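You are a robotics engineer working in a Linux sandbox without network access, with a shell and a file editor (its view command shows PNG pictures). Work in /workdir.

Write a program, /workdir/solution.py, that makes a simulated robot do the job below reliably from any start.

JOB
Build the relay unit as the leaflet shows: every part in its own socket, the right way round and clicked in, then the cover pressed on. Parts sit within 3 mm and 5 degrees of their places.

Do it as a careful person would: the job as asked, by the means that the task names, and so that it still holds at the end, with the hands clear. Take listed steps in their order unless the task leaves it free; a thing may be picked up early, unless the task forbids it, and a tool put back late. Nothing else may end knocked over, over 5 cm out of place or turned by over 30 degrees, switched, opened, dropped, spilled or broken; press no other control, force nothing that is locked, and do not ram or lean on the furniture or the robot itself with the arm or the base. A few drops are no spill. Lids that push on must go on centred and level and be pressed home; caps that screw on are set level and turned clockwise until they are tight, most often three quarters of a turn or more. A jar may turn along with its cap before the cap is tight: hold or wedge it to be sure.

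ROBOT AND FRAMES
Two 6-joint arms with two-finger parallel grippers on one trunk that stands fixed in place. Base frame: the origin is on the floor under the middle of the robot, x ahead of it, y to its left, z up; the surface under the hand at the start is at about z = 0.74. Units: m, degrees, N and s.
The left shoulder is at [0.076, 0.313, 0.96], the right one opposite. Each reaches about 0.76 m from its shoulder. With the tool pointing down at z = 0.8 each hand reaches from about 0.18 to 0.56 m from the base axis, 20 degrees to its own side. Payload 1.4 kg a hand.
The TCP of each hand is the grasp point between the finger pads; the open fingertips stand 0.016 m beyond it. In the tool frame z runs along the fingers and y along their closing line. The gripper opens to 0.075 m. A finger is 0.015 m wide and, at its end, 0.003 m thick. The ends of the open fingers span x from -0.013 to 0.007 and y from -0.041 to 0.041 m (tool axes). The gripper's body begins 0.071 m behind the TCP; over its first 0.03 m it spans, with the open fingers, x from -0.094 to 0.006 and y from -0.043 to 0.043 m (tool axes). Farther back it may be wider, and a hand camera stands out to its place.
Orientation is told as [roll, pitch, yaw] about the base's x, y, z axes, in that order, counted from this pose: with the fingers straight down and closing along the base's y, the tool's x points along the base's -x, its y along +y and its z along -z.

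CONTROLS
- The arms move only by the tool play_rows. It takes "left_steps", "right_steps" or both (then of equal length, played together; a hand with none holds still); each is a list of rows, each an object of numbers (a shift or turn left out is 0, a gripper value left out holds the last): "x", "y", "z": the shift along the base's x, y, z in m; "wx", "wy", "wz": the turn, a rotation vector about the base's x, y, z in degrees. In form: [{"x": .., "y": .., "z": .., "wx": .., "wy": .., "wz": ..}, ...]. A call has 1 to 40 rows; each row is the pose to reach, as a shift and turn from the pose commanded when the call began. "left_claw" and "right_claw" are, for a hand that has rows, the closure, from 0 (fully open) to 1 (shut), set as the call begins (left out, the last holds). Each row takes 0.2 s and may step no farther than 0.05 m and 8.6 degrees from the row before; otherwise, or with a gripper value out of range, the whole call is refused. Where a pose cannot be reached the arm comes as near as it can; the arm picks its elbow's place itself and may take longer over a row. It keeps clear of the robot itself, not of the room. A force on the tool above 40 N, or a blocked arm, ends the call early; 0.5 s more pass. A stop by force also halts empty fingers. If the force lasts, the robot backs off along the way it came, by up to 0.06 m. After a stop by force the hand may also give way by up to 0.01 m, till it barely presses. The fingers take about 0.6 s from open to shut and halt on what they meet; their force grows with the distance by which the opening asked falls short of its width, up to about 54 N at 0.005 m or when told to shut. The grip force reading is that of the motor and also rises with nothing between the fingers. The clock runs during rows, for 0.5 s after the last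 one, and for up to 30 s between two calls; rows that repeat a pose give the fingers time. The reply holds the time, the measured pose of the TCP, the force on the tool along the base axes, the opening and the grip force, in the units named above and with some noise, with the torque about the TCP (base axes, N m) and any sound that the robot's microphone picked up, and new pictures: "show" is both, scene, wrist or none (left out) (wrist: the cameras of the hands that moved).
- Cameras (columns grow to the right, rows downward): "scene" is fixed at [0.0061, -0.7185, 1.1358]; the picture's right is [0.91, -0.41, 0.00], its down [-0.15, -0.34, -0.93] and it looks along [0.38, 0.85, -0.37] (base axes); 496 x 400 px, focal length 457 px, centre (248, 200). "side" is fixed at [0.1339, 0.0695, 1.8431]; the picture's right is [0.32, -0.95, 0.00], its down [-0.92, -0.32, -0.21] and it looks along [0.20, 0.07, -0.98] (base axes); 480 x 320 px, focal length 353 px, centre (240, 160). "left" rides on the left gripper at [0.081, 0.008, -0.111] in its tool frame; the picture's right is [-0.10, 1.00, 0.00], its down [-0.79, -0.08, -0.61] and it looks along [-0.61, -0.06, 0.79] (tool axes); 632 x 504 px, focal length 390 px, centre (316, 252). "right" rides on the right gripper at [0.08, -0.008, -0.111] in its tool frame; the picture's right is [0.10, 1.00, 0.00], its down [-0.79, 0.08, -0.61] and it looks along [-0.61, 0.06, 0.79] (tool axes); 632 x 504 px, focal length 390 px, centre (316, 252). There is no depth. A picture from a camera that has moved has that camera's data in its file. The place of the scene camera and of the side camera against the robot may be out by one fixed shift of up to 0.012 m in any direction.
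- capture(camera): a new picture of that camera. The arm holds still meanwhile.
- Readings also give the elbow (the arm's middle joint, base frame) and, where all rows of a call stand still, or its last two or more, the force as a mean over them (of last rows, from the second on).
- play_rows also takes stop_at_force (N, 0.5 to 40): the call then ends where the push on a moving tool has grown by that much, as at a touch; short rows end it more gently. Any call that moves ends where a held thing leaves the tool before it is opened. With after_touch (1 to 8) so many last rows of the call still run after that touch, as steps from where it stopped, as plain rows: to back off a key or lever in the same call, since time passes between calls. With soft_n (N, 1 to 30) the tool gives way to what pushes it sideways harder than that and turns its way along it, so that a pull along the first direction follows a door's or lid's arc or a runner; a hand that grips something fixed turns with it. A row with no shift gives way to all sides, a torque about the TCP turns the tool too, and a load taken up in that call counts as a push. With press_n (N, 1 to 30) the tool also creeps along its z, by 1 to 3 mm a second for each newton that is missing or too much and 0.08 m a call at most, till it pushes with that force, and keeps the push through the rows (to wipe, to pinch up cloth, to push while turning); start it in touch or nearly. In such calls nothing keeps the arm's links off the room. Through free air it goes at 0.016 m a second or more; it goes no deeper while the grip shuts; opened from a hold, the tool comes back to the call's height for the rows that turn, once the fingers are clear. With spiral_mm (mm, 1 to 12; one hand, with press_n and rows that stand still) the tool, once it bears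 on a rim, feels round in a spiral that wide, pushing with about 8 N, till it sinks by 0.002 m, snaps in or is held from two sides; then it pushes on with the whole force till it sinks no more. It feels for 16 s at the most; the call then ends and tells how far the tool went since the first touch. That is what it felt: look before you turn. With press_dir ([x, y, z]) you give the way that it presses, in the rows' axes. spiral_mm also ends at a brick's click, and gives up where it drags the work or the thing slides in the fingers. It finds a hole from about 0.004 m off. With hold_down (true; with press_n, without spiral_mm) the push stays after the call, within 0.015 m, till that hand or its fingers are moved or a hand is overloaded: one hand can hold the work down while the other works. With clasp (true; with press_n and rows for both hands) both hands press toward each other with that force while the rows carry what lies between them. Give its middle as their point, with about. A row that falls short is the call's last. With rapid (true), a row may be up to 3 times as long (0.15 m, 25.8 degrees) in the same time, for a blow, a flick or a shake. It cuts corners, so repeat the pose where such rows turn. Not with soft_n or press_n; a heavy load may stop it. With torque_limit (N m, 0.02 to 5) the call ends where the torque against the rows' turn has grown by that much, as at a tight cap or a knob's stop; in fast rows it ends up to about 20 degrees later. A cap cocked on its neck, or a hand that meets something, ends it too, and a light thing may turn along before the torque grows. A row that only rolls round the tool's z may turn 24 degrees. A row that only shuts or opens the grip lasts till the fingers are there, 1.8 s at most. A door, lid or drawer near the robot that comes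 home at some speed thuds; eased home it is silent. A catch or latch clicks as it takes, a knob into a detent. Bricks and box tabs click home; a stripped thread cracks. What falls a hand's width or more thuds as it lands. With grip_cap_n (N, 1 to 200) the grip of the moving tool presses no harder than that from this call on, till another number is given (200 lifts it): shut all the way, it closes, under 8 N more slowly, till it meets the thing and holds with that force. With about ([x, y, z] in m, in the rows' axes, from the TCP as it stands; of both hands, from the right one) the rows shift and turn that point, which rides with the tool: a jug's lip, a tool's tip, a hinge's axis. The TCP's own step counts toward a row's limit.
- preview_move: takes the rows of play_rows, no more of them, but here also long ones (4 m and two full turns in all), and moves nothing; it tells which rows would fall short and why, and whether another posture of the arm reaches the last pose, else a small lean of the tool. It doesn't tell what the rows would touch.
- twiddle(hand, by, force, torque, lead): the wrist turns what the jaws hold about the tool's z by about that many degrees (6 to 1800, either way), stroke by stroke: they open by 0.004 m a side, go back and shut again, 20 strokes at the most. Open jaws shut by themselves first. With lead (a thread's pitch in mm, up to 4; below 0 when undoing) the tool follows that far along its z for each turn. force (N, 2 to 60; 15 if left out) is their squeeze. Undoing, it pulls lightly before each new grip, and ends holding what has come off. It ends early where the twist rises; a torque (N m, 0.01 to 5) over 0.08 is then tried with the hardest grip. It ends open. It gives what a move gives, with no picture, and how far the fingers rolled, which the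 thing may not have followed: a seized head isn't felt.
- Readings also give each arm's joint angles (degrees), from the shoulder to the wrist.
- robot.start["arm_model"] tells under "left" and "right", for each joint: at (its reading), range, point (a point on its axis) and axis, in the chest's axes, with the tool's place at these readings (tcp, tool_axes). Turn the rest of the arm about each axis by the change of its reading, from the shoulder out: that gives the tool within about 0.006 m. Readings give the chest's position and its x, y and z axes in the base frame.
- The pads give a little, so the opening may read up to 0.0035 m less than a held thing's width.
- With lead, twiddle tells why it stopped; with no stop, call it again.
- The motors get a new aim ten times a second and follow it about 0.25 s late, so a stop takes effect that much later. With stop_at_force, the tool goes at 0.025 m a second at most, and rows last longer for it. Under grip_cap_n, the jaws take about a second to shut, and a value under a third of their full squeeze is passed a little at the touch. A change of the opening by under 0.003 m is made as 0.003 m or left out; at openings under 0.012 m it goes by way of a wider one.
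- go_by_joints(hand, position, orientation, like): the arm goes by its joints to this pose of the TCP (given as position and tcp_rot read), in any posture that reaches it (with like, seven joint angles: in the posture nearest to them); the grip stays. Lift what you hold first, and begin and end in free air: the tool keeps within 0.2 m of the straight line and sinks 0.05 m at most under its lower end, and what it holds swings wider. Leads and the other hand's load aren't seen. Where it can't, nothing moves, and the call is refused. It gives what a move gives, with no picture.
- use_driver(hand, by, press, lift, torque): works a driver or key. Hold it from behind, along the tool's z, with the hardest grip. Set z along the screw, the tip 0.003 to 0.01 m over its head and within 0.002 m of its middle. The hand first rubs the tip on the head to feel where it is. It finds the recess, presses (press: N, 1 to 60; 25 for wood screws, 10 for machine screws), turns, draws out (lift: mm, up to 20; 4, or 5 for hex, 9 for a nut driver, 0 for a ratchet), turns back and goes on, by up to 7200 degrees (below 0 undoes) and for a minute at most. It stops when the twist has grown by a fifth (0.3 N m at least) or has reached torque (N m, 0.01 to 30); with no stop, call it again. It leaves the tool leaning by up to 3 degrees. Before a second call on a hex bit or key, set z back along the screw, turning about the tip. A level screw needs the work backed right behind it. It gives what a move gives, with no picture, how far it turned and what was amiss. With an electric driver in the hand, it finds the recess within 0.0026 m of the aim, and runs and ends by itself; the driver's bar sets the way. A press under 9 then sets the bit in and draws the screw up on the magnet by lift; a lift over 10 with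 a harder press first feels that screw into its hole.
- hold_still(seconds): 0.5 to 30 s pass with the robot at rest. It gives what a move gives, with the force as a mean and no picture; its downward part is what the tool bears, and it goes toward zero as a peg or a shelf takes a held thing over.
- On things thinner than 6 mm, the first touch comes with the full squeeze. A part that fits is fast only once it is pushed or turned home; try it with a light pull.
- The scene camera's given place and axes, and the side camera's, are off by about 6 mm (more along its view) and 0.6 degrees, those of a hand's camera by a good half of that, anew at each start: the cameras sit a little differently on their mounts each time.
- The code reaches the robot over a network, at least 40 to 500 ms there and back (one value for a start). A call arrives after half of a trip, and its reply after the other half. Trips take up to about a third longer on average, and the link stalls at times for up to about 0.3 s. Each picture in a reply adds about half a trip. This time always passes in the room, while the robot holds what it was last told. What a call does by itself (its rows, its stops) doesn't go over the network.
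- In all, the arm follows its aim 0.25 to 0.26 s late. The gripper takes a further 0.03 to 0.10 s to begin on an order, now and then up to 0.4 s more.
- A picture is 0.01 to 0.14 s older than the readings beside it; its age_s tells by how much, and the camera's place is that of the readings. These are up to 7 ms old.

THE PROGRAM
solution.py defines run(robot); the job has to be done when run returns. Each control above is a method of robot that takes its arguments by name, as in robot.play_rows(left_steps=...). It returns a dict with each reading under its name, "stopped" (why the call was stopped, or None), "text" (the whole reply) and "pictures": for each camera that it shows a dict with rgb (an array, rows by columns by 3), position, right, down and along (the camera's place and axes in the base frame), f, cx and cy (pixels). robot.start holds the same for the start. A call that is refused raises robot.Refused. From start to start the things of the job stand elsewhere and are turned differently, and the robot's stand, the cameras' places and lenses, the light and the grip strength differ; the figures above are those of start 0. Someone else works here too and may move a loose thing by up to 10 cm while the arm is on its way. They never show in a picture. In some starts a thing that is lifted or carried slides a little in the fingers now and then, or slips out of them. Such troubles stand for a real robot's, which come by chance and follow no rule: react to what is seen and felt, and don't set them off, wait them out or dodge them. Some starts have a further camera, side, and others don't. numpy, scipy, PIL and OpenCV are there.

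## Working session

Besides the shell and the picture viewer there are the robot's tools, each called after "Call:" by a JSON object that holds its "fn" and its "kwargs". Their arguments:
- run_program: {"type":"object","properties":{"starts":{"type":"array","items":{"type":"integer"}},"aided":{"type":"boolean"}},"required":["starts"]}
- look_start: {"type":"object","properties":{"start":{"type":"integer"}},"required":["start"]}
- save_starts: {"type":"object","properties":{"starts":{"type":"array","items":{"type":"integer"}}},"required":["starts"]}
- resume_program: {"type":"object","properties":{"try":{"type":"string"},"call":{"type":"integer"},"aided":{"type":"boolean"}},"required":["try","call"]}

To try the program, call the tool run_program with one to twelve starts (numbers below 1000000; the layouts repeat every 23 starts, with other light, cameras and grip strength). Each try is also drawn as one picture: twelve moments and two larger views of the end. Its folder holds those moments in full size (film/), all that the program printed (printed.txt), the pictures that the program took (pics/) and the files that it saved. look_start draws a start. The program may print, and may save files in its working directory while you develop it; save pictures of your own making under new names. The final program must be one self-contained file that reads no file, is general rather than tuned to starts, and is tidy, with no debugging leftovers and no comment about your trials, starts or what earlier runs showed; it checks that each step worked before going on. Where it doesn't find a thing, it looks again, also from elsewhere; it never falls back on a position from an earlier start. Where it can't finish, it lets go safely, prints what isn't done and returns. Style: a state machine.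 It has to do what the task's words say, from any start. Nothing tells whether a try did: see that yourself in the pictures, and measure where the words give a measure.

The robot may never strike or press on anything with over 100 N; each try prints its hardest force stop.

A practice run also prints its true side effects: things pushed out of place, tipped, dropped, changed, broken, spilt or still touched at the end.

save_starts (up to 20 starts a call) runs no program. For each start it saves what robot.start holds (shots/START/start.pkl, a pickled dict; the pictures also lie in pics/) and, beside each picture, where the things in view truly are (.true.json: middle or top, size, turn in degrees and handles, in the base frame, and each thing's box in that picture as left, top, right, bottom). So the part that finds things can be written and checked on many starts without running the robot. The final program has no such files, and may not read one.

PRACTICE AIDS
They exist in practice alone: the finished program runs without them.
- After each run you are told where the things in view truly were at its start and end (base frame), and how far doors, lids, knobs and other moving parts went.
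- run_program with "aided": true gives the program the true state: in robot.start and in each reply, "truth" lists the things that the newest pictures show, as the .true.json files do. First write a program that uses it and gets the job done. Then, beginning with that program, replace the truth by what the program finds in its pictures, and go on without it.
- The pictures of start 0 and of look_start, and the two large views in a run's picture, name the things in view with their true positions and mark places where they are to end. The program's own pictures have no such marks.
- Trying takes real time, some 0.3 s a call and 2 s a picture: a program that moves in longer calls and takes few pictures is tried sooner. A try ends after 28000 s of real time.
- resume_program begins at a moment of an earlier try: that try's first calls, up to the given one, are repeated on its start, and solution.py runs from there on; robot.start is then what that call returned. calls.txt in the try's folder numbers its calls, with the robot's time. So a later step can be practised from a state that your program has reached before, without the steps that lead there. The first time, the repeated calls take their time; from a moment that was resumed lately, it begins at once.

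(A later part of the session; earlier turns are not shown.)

```bash
cd /workdir; cat src/j_plan.py
```

```text
from i_reach import *

# ----------------------------------------------------------------------------- choosing grasps

LEAST_OPENING = 12.5


class Grasps:
    """Ways to hold a thing: the tool's pose in its frame, the number of the grip, its width, touch and cost."""

    def __init__(self, kind, pose, grip):
        self.kind, self.pose, self.grip = kind, pose, grip
        self.width, self.touch, self.cost = np.zeros(len(grip)), np.zeros((len(grip), 3)), np.zeros(len(grip))
        for number, (axis, solid) in enumerate(kind.grips):
            own, size = grip == number, solid.high - solid.low
            counts = np.where(np.arange(3) == axis, 1, np.clip(np.round(size), 3, 40)).astype(int)
            face = solid.low + size * (np.argwhere(np.ones(counts)) + 0.5) / counts
            x, _, z = np.moveaxis(carry_all(inverses(pose[own]), face), -1, 0)
            pad = np.clip(np.min([15.8 - z, 7.5 - x, (x + 17.3 - 0.89 * z) * 0.76, z + 12], 0) / 1.5, 0, 1) + 1e-9
            area = pad.mean(1) * size.prod() / size[axis]
            self.width[own], self.touch[own] = size[axis], pad @ face / pad.sum(1, keepdims=True)
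            self.cost[own] = (35 if kind.small else 150) / area

    def __getitem__(self, index):
        some = copy.copy(self)
        for name in ("pose", "grip", "width", "touch", "cost"):
            setattr(some, name, getattr(self, name)[index])
        return some

    def opened(self, by):
        return np.clip(self.width + by, LEAST_OPENING, OPEN)


@functools.lru_cache(maxsize=None)
def grasps_of(kind):
    poses, grips = [], []
    for number, (axis, solid) in enumerate(kind.grips):
        size, first, second = solid.high - solid.low, (axis + 1) % 3, (axis + 2) % 3
        counts = np.where(np.arange(3) == axis, 1, np.clip(np.round(size / 3.2), 2, 8) + 1).astype(int)
        tips = np.array(list(itertools.product(*(np.linspace(low, high, count) if count > 1 else [(low + high) / 2]
                                                 for low, high, count in zip(solid.low, solid.high, counts)))))
        for angle, flip in itertools.product(range(0, 360, 15), (0, 180)):
            rot = (spin(axis, angle) @ frame(np.eye(3)[:, [second, axis, first]]) @ spin(2, flip))[:3, :3]
            poses += [frame(rot, tip - rot @ TIP) for tip in tips]
            grips += [number] * len(tips)
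    grasps = Grasps(kind, np.array(poses), np.array(grips))
    grasps = grasps[grasps.cost < 1.8]
    skin = np.concatenate([solid.skin(3 if kind.small else 8) for solid in kind.solids])
    room = [gripper_distance(carry_all(inverses(some.pose), skin), some.width + 2.2).min(1)
            for some in (grasps[i:i + 200] for i in range(0, len(grasps.cost), 200))]
    return grasps[np.concatenate(room) > 1.0]


def way_out(poses):
    """The direction in which the tool leaves a thing on the bench: between upward and backward."""
    return unit(UP - poses[..., :3, 2])


def pair_room(giver, takers, least):
    """How far two grippers stay from each other while one takes a thing over, if that is more than least."""
    local = inverse(giver.pose) @ takers.pose
    room = np.where(local[:, 2, 2] < 0.65, 8.0, 0.0)
    for theirs, own, gap in ((0, 9, 0), (0, 0, 0), (8, 0, 0), (0, 9, 12), (8, 0, -12), (0, 9, 30), (8, 0, -30)):
        left = np.nonzero(room >= least)[0]
        poses = shift(z=max(-gap, 0)) @ local[left] @ shift(z=-max(gap, 0))
        widths = takers[left].opened(own) if own else takers.width[left]
        width = giver.opened(theirs) if theirs else giver.width
        gaps = gripper_distance(gripper_points(poses, widths), width) - CLOUD_PLAY
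        if gap == 0:
            gaps = np.minimum(gaps, gripper_distance(gripper_points(inverses(poses), width), widths) - CLOUD_PLAY)
        room[left] = np.minimum(room[left], gaps.min(1, initial=8.0))
    return room


class Plan:
    """An arm's grasp of a thing, the state that follows, the pose to bring the thing to, and the other arm's grasp."""

    def __init__(self, cost=np.inf, arm=None, grasp=None, state=None, pose=None, taker=None):
        self.cost, self.arm, self.grasp, self.state, self.pose, self.taker = cost, arm, grasp, state, pose, taker


class Planner:
    """Finds the cheapest way to get one thing into its seat.

    It shuns the failures, which are (arm, tool's pose) pairs; with less care it takes narrower margins.
    """

    HAND_OVER, SET_DOWN, DETOUR = 1.5, 2.5, 9.0
    MEETING_TURNS = np.array([spin(2, yaw) @ spin(0, roll) @ spin(1, pitch) for yaw in range(-45, 46, 15)
                              for roll in range(-45, 46, 15) for pitch in range(0, 360, 15)])

    def __init__(self, scene, arms, thing, seat, failures, care):
        self.scene, self.arms, self.kind, self.seat = scene, arms, thing.kind, seat
        self.failures, self.care = failures, care
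        self.solids = FURNITURE + scene.solids([thing])
        self.grasps = grasps_of(self.kind)
        self.known = {}

    def remember(self, key, make):
            self.known[key] = make()

    def shunned(self, arm, poses):
        return sum(3 * np.exp(-(np.linalg.norm(poses[:, :3, 3] - pose[:3, 3], axis=1) / 60) ** 2
                              - np.square(poses[:, :3, :3] - pose[:3, :3]).sum((1, 2)) / 0.3)
                   for name, pose in self.failures if name == arm.name)

    def posture(self, arm, poses, backs):
        """Cost of the arm's posture and of its camera's view, at poses and on the way there."""
        eye = unit(poses[:, :3, :3] @ (inverse(arm.mount)[:3, 3] - TIP))
        costs = np.maximum(arm.strain(poses, self.care), arm.strain(moved(poses, backs), self.care) / 2)
        costs += 14 * np.maximum(0.65 - eye[:, 2], 0) ** 2 + self.shunned(arm, poses)
        return np.where(poses[:, 2, 2] < -0.5, costs + 2.5 * (1 + poses[:, 2, 2]), np.inf)

    def pick_costs(self, arm, pose, grasps, lying=None):
        """Cost of taking the thing from a pose, or of setting it down there, by each grasp, and how far to open.

        If it is lying otherwise, the closing fingers have to turn it into that pose.
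        """
        poses, spans = pose @ grasps.pose, grasps.width
        if lying is not None:
            spans = 2 * np.abs(carry_all(inverses(poses) @ lying, self.kind.skin)[..., 1]).max(1)
        costs, openings = self.posture(arm, poses, 30 * way_out(poses)) + grasps.cost, np.zeros(len(poses))
        solids = self.solids + [solid.at(pose if lying is None else lying) for solid in self.kind.solids]
        good = np.nonzero(np.isfinite(costs))[0]
        costs[good] += tight(arm.room(moved(poses[good], 2.2 * UP), grasps.width[good], self.solids, 6.0), 1.2) / 2
        good = np.nonzero(np.isfinite(costs))[0]
        extra = np.full(len(good), np.inf)
        for by in (14, 9, 6):
            some = np.nonzero(extra > (4 / by) ** 2)[0]
            places, opened = poses[good[some]], np.clip(spans[good[some]] + by, LEAST_OPENING, OPEN)
            rooms = [arm.room(moved(places, 2.2 * UP + gap * way_out(places)), opened, solids, 6.0) for gap in (0, 14)]
            cost = tight(np.minimum(*rooms), 1.2) / 2 + (4 / by) ** 2
            better = cost < extra[some]
            extra[some[better]], openings[good[some[better]]] = cost[better], opened[better]
        costs[good] += extra
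        return costs, openings

    def place_costs(self, arm, grasps):
        """Cost of putting the thing into its seat by each grasp, and the seat's twin that has this cost."""
        table = []
        for twin in self.kind.twins:
            poses = self.seat @ twin @ grasps.pose
            lever = np.linalg.norm(grasps.touch[:, :2], axis=1) / (0.4 * self.kind.radius)
            costs = self.posture(arm, poses, (self.kind.depth + 22) * UP) + grasps.cost + lever ** 2
            costs += np.maximum(arm.softness(poses) - 4.2, 0) ** 2
            for openings, lift in ((grasps.width, 0), (grasps.opened(6), 0), (grasps.opened(6), 14)):
                good = np.nonzero(np.isfinite(costs))[0]
                room = arm.room(moved(poses[good], lift * UP), openings[good], self.solids, 8.0)
                costs[good] += tight(room, 1.2, self.care) / 2
            table.append(costs)
        return np.min(table, 0), np.argmin(table, 0)

    def meeting(self, arm, giver, taker):
        """Cost and pose of the thing at which the other arm can take it over."""
        other = self.arms[OTHER[arm.name]]
        across = unit(SIDE[arm.name] * (taker.pose[:3, 2] - giver.pose[:3, 2]))
        square = unit(np.cross(across, giver.pose[:3, 0] + 0.3 * giver.pose[:3, 1]))
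        turns = self.MEETING_TURNS @ frame([square, across, np.cross(square, across)]) @ shift(*-self.kind.shape.middle)
        poses = np.concatenate([shift(x, y, TABLE + z) @ turns for x, y, z in (
            (330, 0, 80), (330, 0, 130), (330, 0, 190), (400, 0, 130), (340, 70, 130), (340, -70, 130))])
        costs = (poses[:, 2, 3] - TABLE) / 400
        for hand, grasp, back in ((arm, giver, 0), (other, taker, 0), (arm, giver, 50), (other, taker, 60)):
            good = np.nonzero(np.isfinite(costs))[0]
            costs[good] += hand.strain(poses[good] @ grasp.pose @ shift(z=-back)) / 2
        good = np.argsort(costs)[:min(250, np.isfinite(costs).sum())]
        if len(good) == 0:
            return np.inf, None
        own, theirs = poses[good] @ giver.pose, poses[good] @ taker.pose
        room = np.min([arm.room(own, giver.opened(8), self.solids, 40), other.room(theirs, taker.opened(9), self.solids, 40),
                       clearance(carry_all(poses[good], self.kind.skin), 0.0, self.solids, 40),
                       limb_room(arm, own, other, theirs)], 0)
        costs = costs[good] + tight(room, 14) / 2
        return costs.min(), poses[good[costs.argmin()]]

    def takers(self, arm):
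        """Grasps by which an arm can insert the thing, and their costs."""
        def make():
            costs = self.place_costs(arm, self.grasps)[0]
            chosen = varied(self.grasps, costs, 300, 3.0)
            return self.grasps[chosen], costs[chosen]

        return self.remember(arm.name, make)

    def hand_over(self, arm, grasp):
        """The cheapest hand-overs from a grasp, as (cost without the meeting, taker) pairs; the cameras' rays should cross."""
        def make():
            other = self.arms[OTHER[arm.name]]
            takers, costs = self.takers(other)
            own, theirs = (unit((poses @ inverse(hand.mount))[..., :3, 3] - self.kind.shape.middle)
                           for hand, poses in ((arm, grasp.pose), (other, takers.pose)))
            room = pair_room(grasp, takers, 1.3 * self.care)
            costs = costs + self.HAND_OVER + 1.5 * tight(room, 1.3, self.care) + 2 * (theirs @ own) ** 4
            return [(costs[k], takers[k]) for k in varied(takers, costs, 5, 1e3)]

        return self.remember((arm.name, np.round(grasp.pose, 2).tobytes()), make)

    def onward(self, starts, best):
        """The cheapest plan that inserts or hands over, for (arm, grasps, costs so far) triples, if it beats best."""
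        pairs = []
        for arm, grasps, costs in starts:
            ends, twins = self.place_costs(arm, grasps)
            i = np.argmin(costs + ends)
            if costs[i] + ends[i] < best.cost:
                best = Plan(costs[i] + ends[i], arm, grasps[i], "insert", self.seat @ self.kind.twins[twins[i]])
        for arm, grasps, costs in starts:
            least = self.takers(self.arms[OTHER[arm.name]])[1].min(initial=np.inf) + self.HAND_OVER
            for i in varied(grasps, costs, 120, 3.0):
                if costs[i] + least < min([best.cost] + [pair.cost + 1 for pair in pairs]):
                    pairs += [Plan(costs[i] + cost, arm, grasps[i], "hand over", None, taker)
                              for cost, taker in self.hand_over(arm, grasps[i])]
        for plan in sorted(pairs, key=lambda pair: pair.cost)[:60]:
            if plan.cost + 0.3 < best.cost:
                key = (plan.arm.name, np.round(np.r_[plan.grasp.pose[:3, :3], plan.taker.pose[:3, :3]] * 9).astype(int).tobytes())
                cost, _ = self.remember(key, lambda: self.meeting(plan.arm, plan.grasp, plan.taker))
                plan.cost += cost
                best = min(best, plan, key=lambda one: one.cost)
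        return best

    def picks(self, pose, lying=None):
        """For each arm that can take the thing from a pose: the arm, its grasps and their costs."""
        def make():
            some = self.grasps[(pose @ self.grasps.pose)[:, 2, 2] < -0.5]
            tips = gripper_points(pose @ some.pose, some.width)[:, CLOUD[:, 2] > 12, 2].min(1)
            rise = np.maximum(carry(pose, self.kind.skin)[:, 2].min() - tips, 0)
            upward = pose[2, :3] - (some.pose[:, :3, 1] @ pose[2, :3])[:, None] * some.pose[:, :3, 1]
            some = Grasps(self.kind, moved(some.pose, rise[:, None] * upward), some.grip)
            return some[some.cost < 5]

        grasps, starts = self.remember(np.round(pose[2, :3] + 2, 4).tobytes(), make), []
        for arm in self.arms.values():
            costs = self.pick_costs(arm, pose, grasps, lying)[0]
            good = np.isfinite(costs)
            if good.any():
                starts.append((arm, grasps[good], costs[good]))
        return starts

    def least_cost(self):
        return min(self.takers(arm)[1].min(initial=np.inf) for arm in self.arms.values())

    def rough_pick(self, pose):
        """The cheapest pick that only serves to move the thing; the fingers may turn it, into the plan's pose."""
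        best, level = Plan(), levelled(self.kind, pose, range(6))
        for degrees in (0, 10, -10, 20, -20, 30, -30):
            square = turned(self.kind, level, spin(2, degrees)[:3, :3])
            for arm, grasps, costs in self.picks(square, pose):
                axes = np.array([axis for axis, _ in self.kind.grips])[grasps.grip]
                slope = np.degrees(np.arcsin(np.abs(pose[2, axes])))
                costs = costs + (degrees / 12) ** 2 + (slope / 12) ** 2 + self.least_cost() + self.DETOUR
                best = min(best, Plan(costs.min(), arm, grasps[costs.argmin()], "move", square), key=lambda plan: plan.cost)
        return best

    def pulls(self, pose):
        """Shifts along the bench that bring a part nearer and into the open, the best first."""
        points, middle = carry(pose, self.kind.skin), carry(pose, self.kind.shape.middle)
        pulls = np.array([spin(2, angle)[:3, 0] * mm for angle in range(0, 360, 20) for mm in (24, 40, 60, 85, 110)])
        swept = points + UP * (1.5 + max(0, TABLE - points[:, 2].min()))
        obstacles, shares = self.solids[len(FURNITURE):], np.linspace(0.1, 1, 10)
        free = np.min([clearance(swept + share * pulls[:, None], 0.0, obstacles, 5.0) for share in shares], 0) > 0
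        reach = np.min([np.linalg.norm((middle + pulls - shoulder(name))[:, :2], axis=1) for name in SIDE], 0)
        room = np.min([clearance(swept + pulls[:, None], 0.0, [solid for solid in obstacles if solid.high[2] > middle[2]], 16.0),
                       [self.scene.on_mat(point) - 10 for point in middle + pulls]], 0)
        costs = (np.maximum(reach - 470, 0) + np.maximum(310 - middle[0] - pulls[:, 0], 0)) / 20
        costs += (16 - room) / 8 + np.linalg.norm(pulls, axis=1) / 150
        return sorted(zip(costs[free], pulls[free]), key=lambda pair: pair[0])

    def drag(self, pose):
        """The cheapest way to rake a part elsewhere with the shut fingers, as (arm, tool's pose, pull), or None.

        The fingertips go down behind the part, or else on its far edge, or else on its top.
        """
        points, middle = carry(pose, self.kind.skin), carry(pose, self.kind.shape.middle)
        own, line = [solid.at(pose) for solid in self.kind.solids], middle + np.arange(25, 0, -0.25)[:, None] * UP
        top, low = line[np.argmax(clearance(line[:, None], 0.0, own, 1.0) < 0.5), 2], points[:, 2].min()
        grid = np.array(list(itertools.product(range(-40, 41, 10), [*range(-24, 40, 8), *range(40, 60, 2)], range(-110, 111, 10))))
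        best, pulls = (np.inf, None), self.pulls(pose)[:30]
        for arm in self.arms.values():
            x, y, _ = middle - shoulder(arm.name)
            turns = spins(2, math.degrees(math.atan2(y, x)) + grid[:, 0]) @ spins(1, 180 - grid[:, 1]) @ spins(2, grid[:, 2])
            turns = moved(turns, -np.c_[(turns[:, :3, :3] @ TIP)[:, :2], gripper_points(turns, 0)[:, CLOUD[:, 2] > 12, 2].min(1)])
            poses = moved(turns, np.r_[middle[:2], top])
            good = np.nonzero(np.isfinite(arm.strain(poses, 0.3)))[0]
            good = good[arm.room(poses[good], 0, self.solids, 8.0) > 1.5]
            turns, slants = turns[good[::len(good) // 400 + 1]], np.abs(grid[good[::len(good) // 400 + 1], 1])
            for base, pull in pulls:
                extent = ((middle - points) @ unit(pull)).max()
                for extra, back, height in ((0, extent + 7, low + 3), (0.5, extent + 2, max(top - 3, low + 3)), (1.5, 0, top)):
                    if base + extra > best[0]:
                        break
                    poses = moved(turns, np.r_[(middle - back * unit(pull))[:2], height])
                    stations = [poses, moved(poses, pull / 2), moved(poses, pull), moved(poses, 12 * UP)]
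                    costs = np.max([arm.strain(places, 0.3) for places in stations], 0) / 3 + slants / 60
                    costs += base + extra + self.shunned(arm, poses)
                    good = np.nonzero(costs < best[0])[0]
                    rooms = [arm.room(places[good], 0, self.solids, 8.0) for places in stations]
                    rooms += [arm.room(moved(places[good], (low + 1 - height) * UP), 0, self.solids[len(FURNITURE):], 8.0)
                              for places in stations[1:3]]
                    costs = costs[good] + tight(np.min(rooms, 0), 1.5) / 2
                    if costs.min(initial=np.inf) < best[0]:
                        best = (costs.min(), (arm, poses[good[costs.argmin()]], pull))
        return best[1]

    def free_spots(self):
        """Places on the mat, within easy reach of both arms or of one, that have room round them."""
        points = np.array([(x, y, TABLE + 4) for x in range(280, 461, 15) for y in range(-330, 331, 15)
                           if self.scene.on_mat((x, y)) > 25 + self.kind.radius / 2], float)
        room = clearance(points[:, None], self.kind.radius, self.solids[len(FURNITURE):], 45.0)
        spots = []
        for x, y in ((310, 0), (350, 130), (350, -130)):
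            costs = tight(room, 6) + (45 - room) / 25 + (np.hypot(points[:, 0] - x, points[:, 1] - y) / 110) ** 2
            if np.isfinite(costs).any() and all(np.linalg.norm(points[costs.argmin()] - spot) > 50 for spot in spots):
                spots.append(points[costs.argmin()])
        return spots

    def resting_places(self):
        """Poses to set the thing down in: the board askew on the housing's rim, anything else on the mat."""
        if self.kind is BOARD:
            return [self.seat @ shift(z=8.1) @ spin(2, side * yaw) for yaw in (45, 70, 90, 110, 135) for side in (-1, 1)]
        poses = []
        for spot, stand, yaw in itertools.product(self.free_spots(), self.kind.stands, range(0, 360, 30)):
            pose = spin(2, yaw) @ RESTING[stand] @ shift(*-self.kind.shape.middle)
            poses.append(shift(spot[0], spot[1], TABLE - carry(pose, self.kind.shape.points)[:, 2].min()) @ pose)
        return poses

    def set_downs(self, starts, best):
        """The cheapest plan that sets the thing down to be taken anew, if it beats best."""
        options = []
        for pose in self.resting_places():
            for arm, grasps, costs in starts:
                chosen = varied(grasps, np.where((pose @ grasps.pose)[:, 2, 2] < -0.5, costs, np.inf), 25)
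                if len(chosen):
                    totals = costs[chosen] + self.pick_costs(arm, pose, grasps[chosen])[0] / 2 + self.SET_DOWN
                    options.append(Plan(totals.min(), arm, grasps[chosen[totals.argmin()]], "set down", pose))
        least = self.least_cost() + 0.5
        for plan in sorted(options, key=lambda option: option.cost)[:60]:
            if plan.cost + least < best.cost:
                rest = self.onward(self.picks(plan.pose), Plan(best.cost - plan.cost))
                if rest.arm:
                    plan.cost += rest.cost
                    best = plan
        return best

    def plan(self, starts):
        best = self.set_downs(starts, self.onward(starts, Plan()))
        if best.state == "hand over":
            best.pose = self.meeting(best.arm, best.grasp, best.taker)[1]
        return best


def varied(grasps, costs, count, cell=6.0):
    """Numbers of the cheapest grasps, the best first, of which no two have the same turn and nearly the same place."""
    order = np.argsort(costs)[:np.isfinite(costs).sum()]
    keys = np.c_[np.round(grasps.pose[order, :3, 1:3].reshape(-1, 6) * 9), np.round(grasps.touch[order] / cell)]
    return order[np.sort(np.unique(keys, axis=0, return_index=True)[1])[:count]]
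```

```bash
cd /workdir; python dev/tr.py 035_start6 552 563 568 572 573 587 588 602 603 z=330 m=50 c=3
```

```text
(no output)
```

View /workdir/view/a.png

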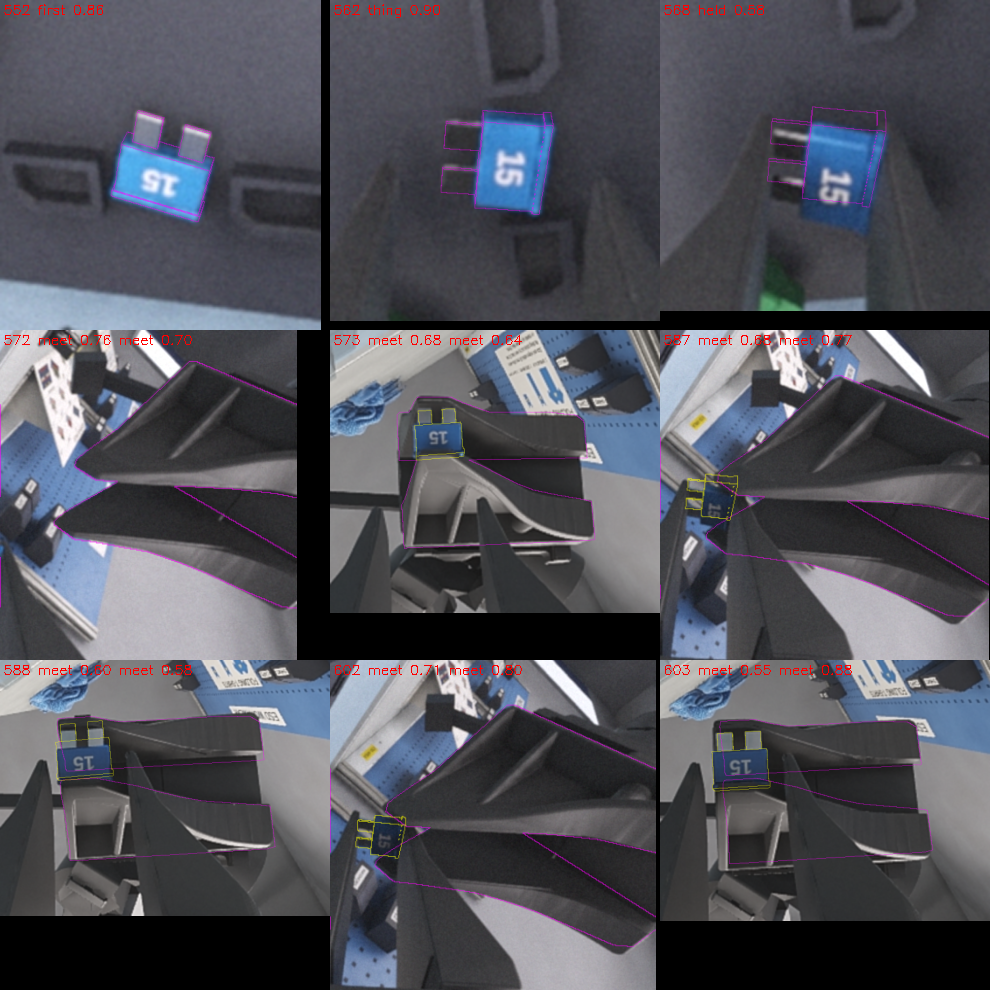

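```bash
cd /workdir; for s in 4 5 6 7 8 9 10 11; do grep -A2 -E "^\[[0-9]+\] [0-9]+s hold" runs/035_start$s/log.txt | grep -v '^--' | awk -v s=$s '/ hold /{h=$0; getline; q=$2; l=$0; getline; if (q<0.72 || $NF>14) print s, h, l, $0}' ; done | cut -c1-190
```

```text
4 [344] 469s hold yellow fuse     held 0.69 [ 1.2 -0.1 -2.5  0.1  0.3 -0.1]     plan right hand over 5.18
4 [624] 799s hold green fuse     held 0.78 [ 1.9 -0.2 -2.9  0.1  0.7  0.1]     plan right set down 354969593.43
5 [553] 760s hold green fuse     held 0.52 [-0.8 -0.1  0.2  0.2  0.  -0.1] [554] 762s put_aside green fuse
5 [622] 918s hold green fuse     held 0.69 [ 2.2 -0.2 -0.7  0.3  0.  -0.5]     plan right None inf
5 [665] 987s hold green fuse     held 0.67 [ 5.1 -0.3 -2.   0.7  0.  -0.9]     plan right insert 1.88
5 [705] 1029s hold green fuse     held 0.90 [-0.7  0.1  1.2 -0.  -0.   0.1]     plan right None inf
6 [71] 150s hold board     held 0.69 [-0.7  0.1 -5.   0.4  0.1  0.4]     plan right insert 3.25
6 [567] 649s hold blue fuse     held 0.58 [  1.1   0.4   0.2   0.2 -11.5  -0.4]     plan right hand over 36.76
6 [607] 698s hold blue fuse     held 0.67 [ 5.8 -0.2  1.5  0.2 -2.  -0.3] [608] 699s put_aside blue fuse
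6 [609] 700s hold blue fuse     held 0.70 [ 3.3 -0.  -2.5 -0.4 -0.4  0.6] [610] 701s put_aside blue fuse
6 [612] 703s hold blue fuse     held 0.56 [-1.   0.4  1.4 -0.1 -1.5 -0. ]     plan left None inf
7 [496] 601s hold yellow fuse     held 0.72 [ 4.1  0.5 -4.1  1.1  1.9 -2.6]     plan left set down 18.03
7 [644] 770s hold blue fuse     held 0.85 [ 1.1  0.   0.6  0.  -0.5  0.1]     plan right set down 17.07
7 [822] 992s hold green fuse     held 0.86 [-0.2 -0.1 -1.6  0.  -1.2  0.1]     plan right set down 43.46
7 [844] 1017s hold green fuse     held 0.70 [-1.6  0.1 -2.3 -0.1 -0.   0.3]     plan right hand over 9.50
7 [887] 1067s hold green fuse     held 0.73 [-3.3  0.1 -3.  -0.3 -2.5  0.2]     plan left None inf
8 [65] 166s hold board     held 0.69 [ 0.2 -0.1 -3.9 -0.2 -0.3 -0.1]     plan left insert 2.97
8 [527] 898s hold yellow fuse     held 0.77 [ 1.4  0.2 -1.9 -0.1 -2.2  0.1]     plan right hand over 31.90
8 [572] 946s hold yellow fuse     held 0.91 [-0.3  0.   0.6  0.1 -0.  -0.1]     plan left insert 14.75
8 [595] 977s hold blue fuse     held 0.62 [ 3.6  0.5 -3.3  1.  -0.  -2.3]     plan right hand over 4.25
8 [614] 996s hold blue fuse     held 0.68 [ 1.2 -0.1 -1.4  0.1 -0.  -0. ]     plan left insert 2.04
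8 [831] 1332s hold terminal block     held 0.57 [ 1.1 -0.3 -0.6 -0.  -1.  -0.2]     plan right hand over 6.75
8 [981] 1507s hold heat sink     held 0.65 [-5.8  0.1  7.3 -0.  12.1  0. ]     plan left hand over 4.20
8 [1049] 1589s hold heat sink     held 0.50 [-0.8 -1.5 -7.2 -1.9  0.8  4.3] [1050] 1590s put_aside heat sink
8 [1132] 1686s hold radio module     held 0.70 [ 0.9 -0.2 -1.3 -0.   0.4  0.1]     plan left hand over 4.89
10 [89] 175s hold orange relay     held 0.67 [ 1.1 -0.4 -3.  -0.   0.3  0.3]     plan left set down 6.34
10 [451] 605s hold blue fuse     held 0.61 [ 3.5  0.2  0.3 -0.   0.1  0.1]     plan right None inf
10 [512] 686s hold blue fuse     held 0.71 [-3.9  0.  -0.  -0.2 11.3  0. ]     plan left insert 17.51
10 [577] 774s hold blue fuse     held 0.83 [-1.9  0.  -1.7  0.1 -2.6  0. ]     plan left None inf
10 [663] 903s hold green fuse     held 0.54 [ 3.3  0.1  0.2 -0.  -7.3 -0.1] [664] 905s put_aside green fuse
10 [726] 995s hold green fuse     held 0.80 [ 0.   0.1  4.  -0.  -5.6 -0.1]     plan right None inf
10 [1003] 1350s hold terminal block     held 0.71 [ 1.5  0.  -1.1 -0.2  1.6  0.3]     plan right set down 8.84
10 [1029] 1381s hold terminal block     held 0.71 [ 0.9  0.   0.3  0.3 -1.4 -0.1]     plan left hand over 4.77
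11 [184] 280s hold blue relay     held 0.71 [-0.4 -1.  -0.3 -0.8 -0.1 -0.7]     plan left hand over 4.08
11 [649] 804s hold green fuse     held 0.67 [-0.5 -0.   1.2  0.  -0.  -0. ]     plan right insert 0.79
11 [784] 1053s hold terminal block     held 0.63 [ 0.3  0.   0.8 -0.  -1.   0.1]     plan right hand over 7.11
11 [905] 1229s hold terminal block     held 0.70 [ 0.5  0.  -0.2  0.2 -1.7 -0.2]     plan right insert 1.06
```

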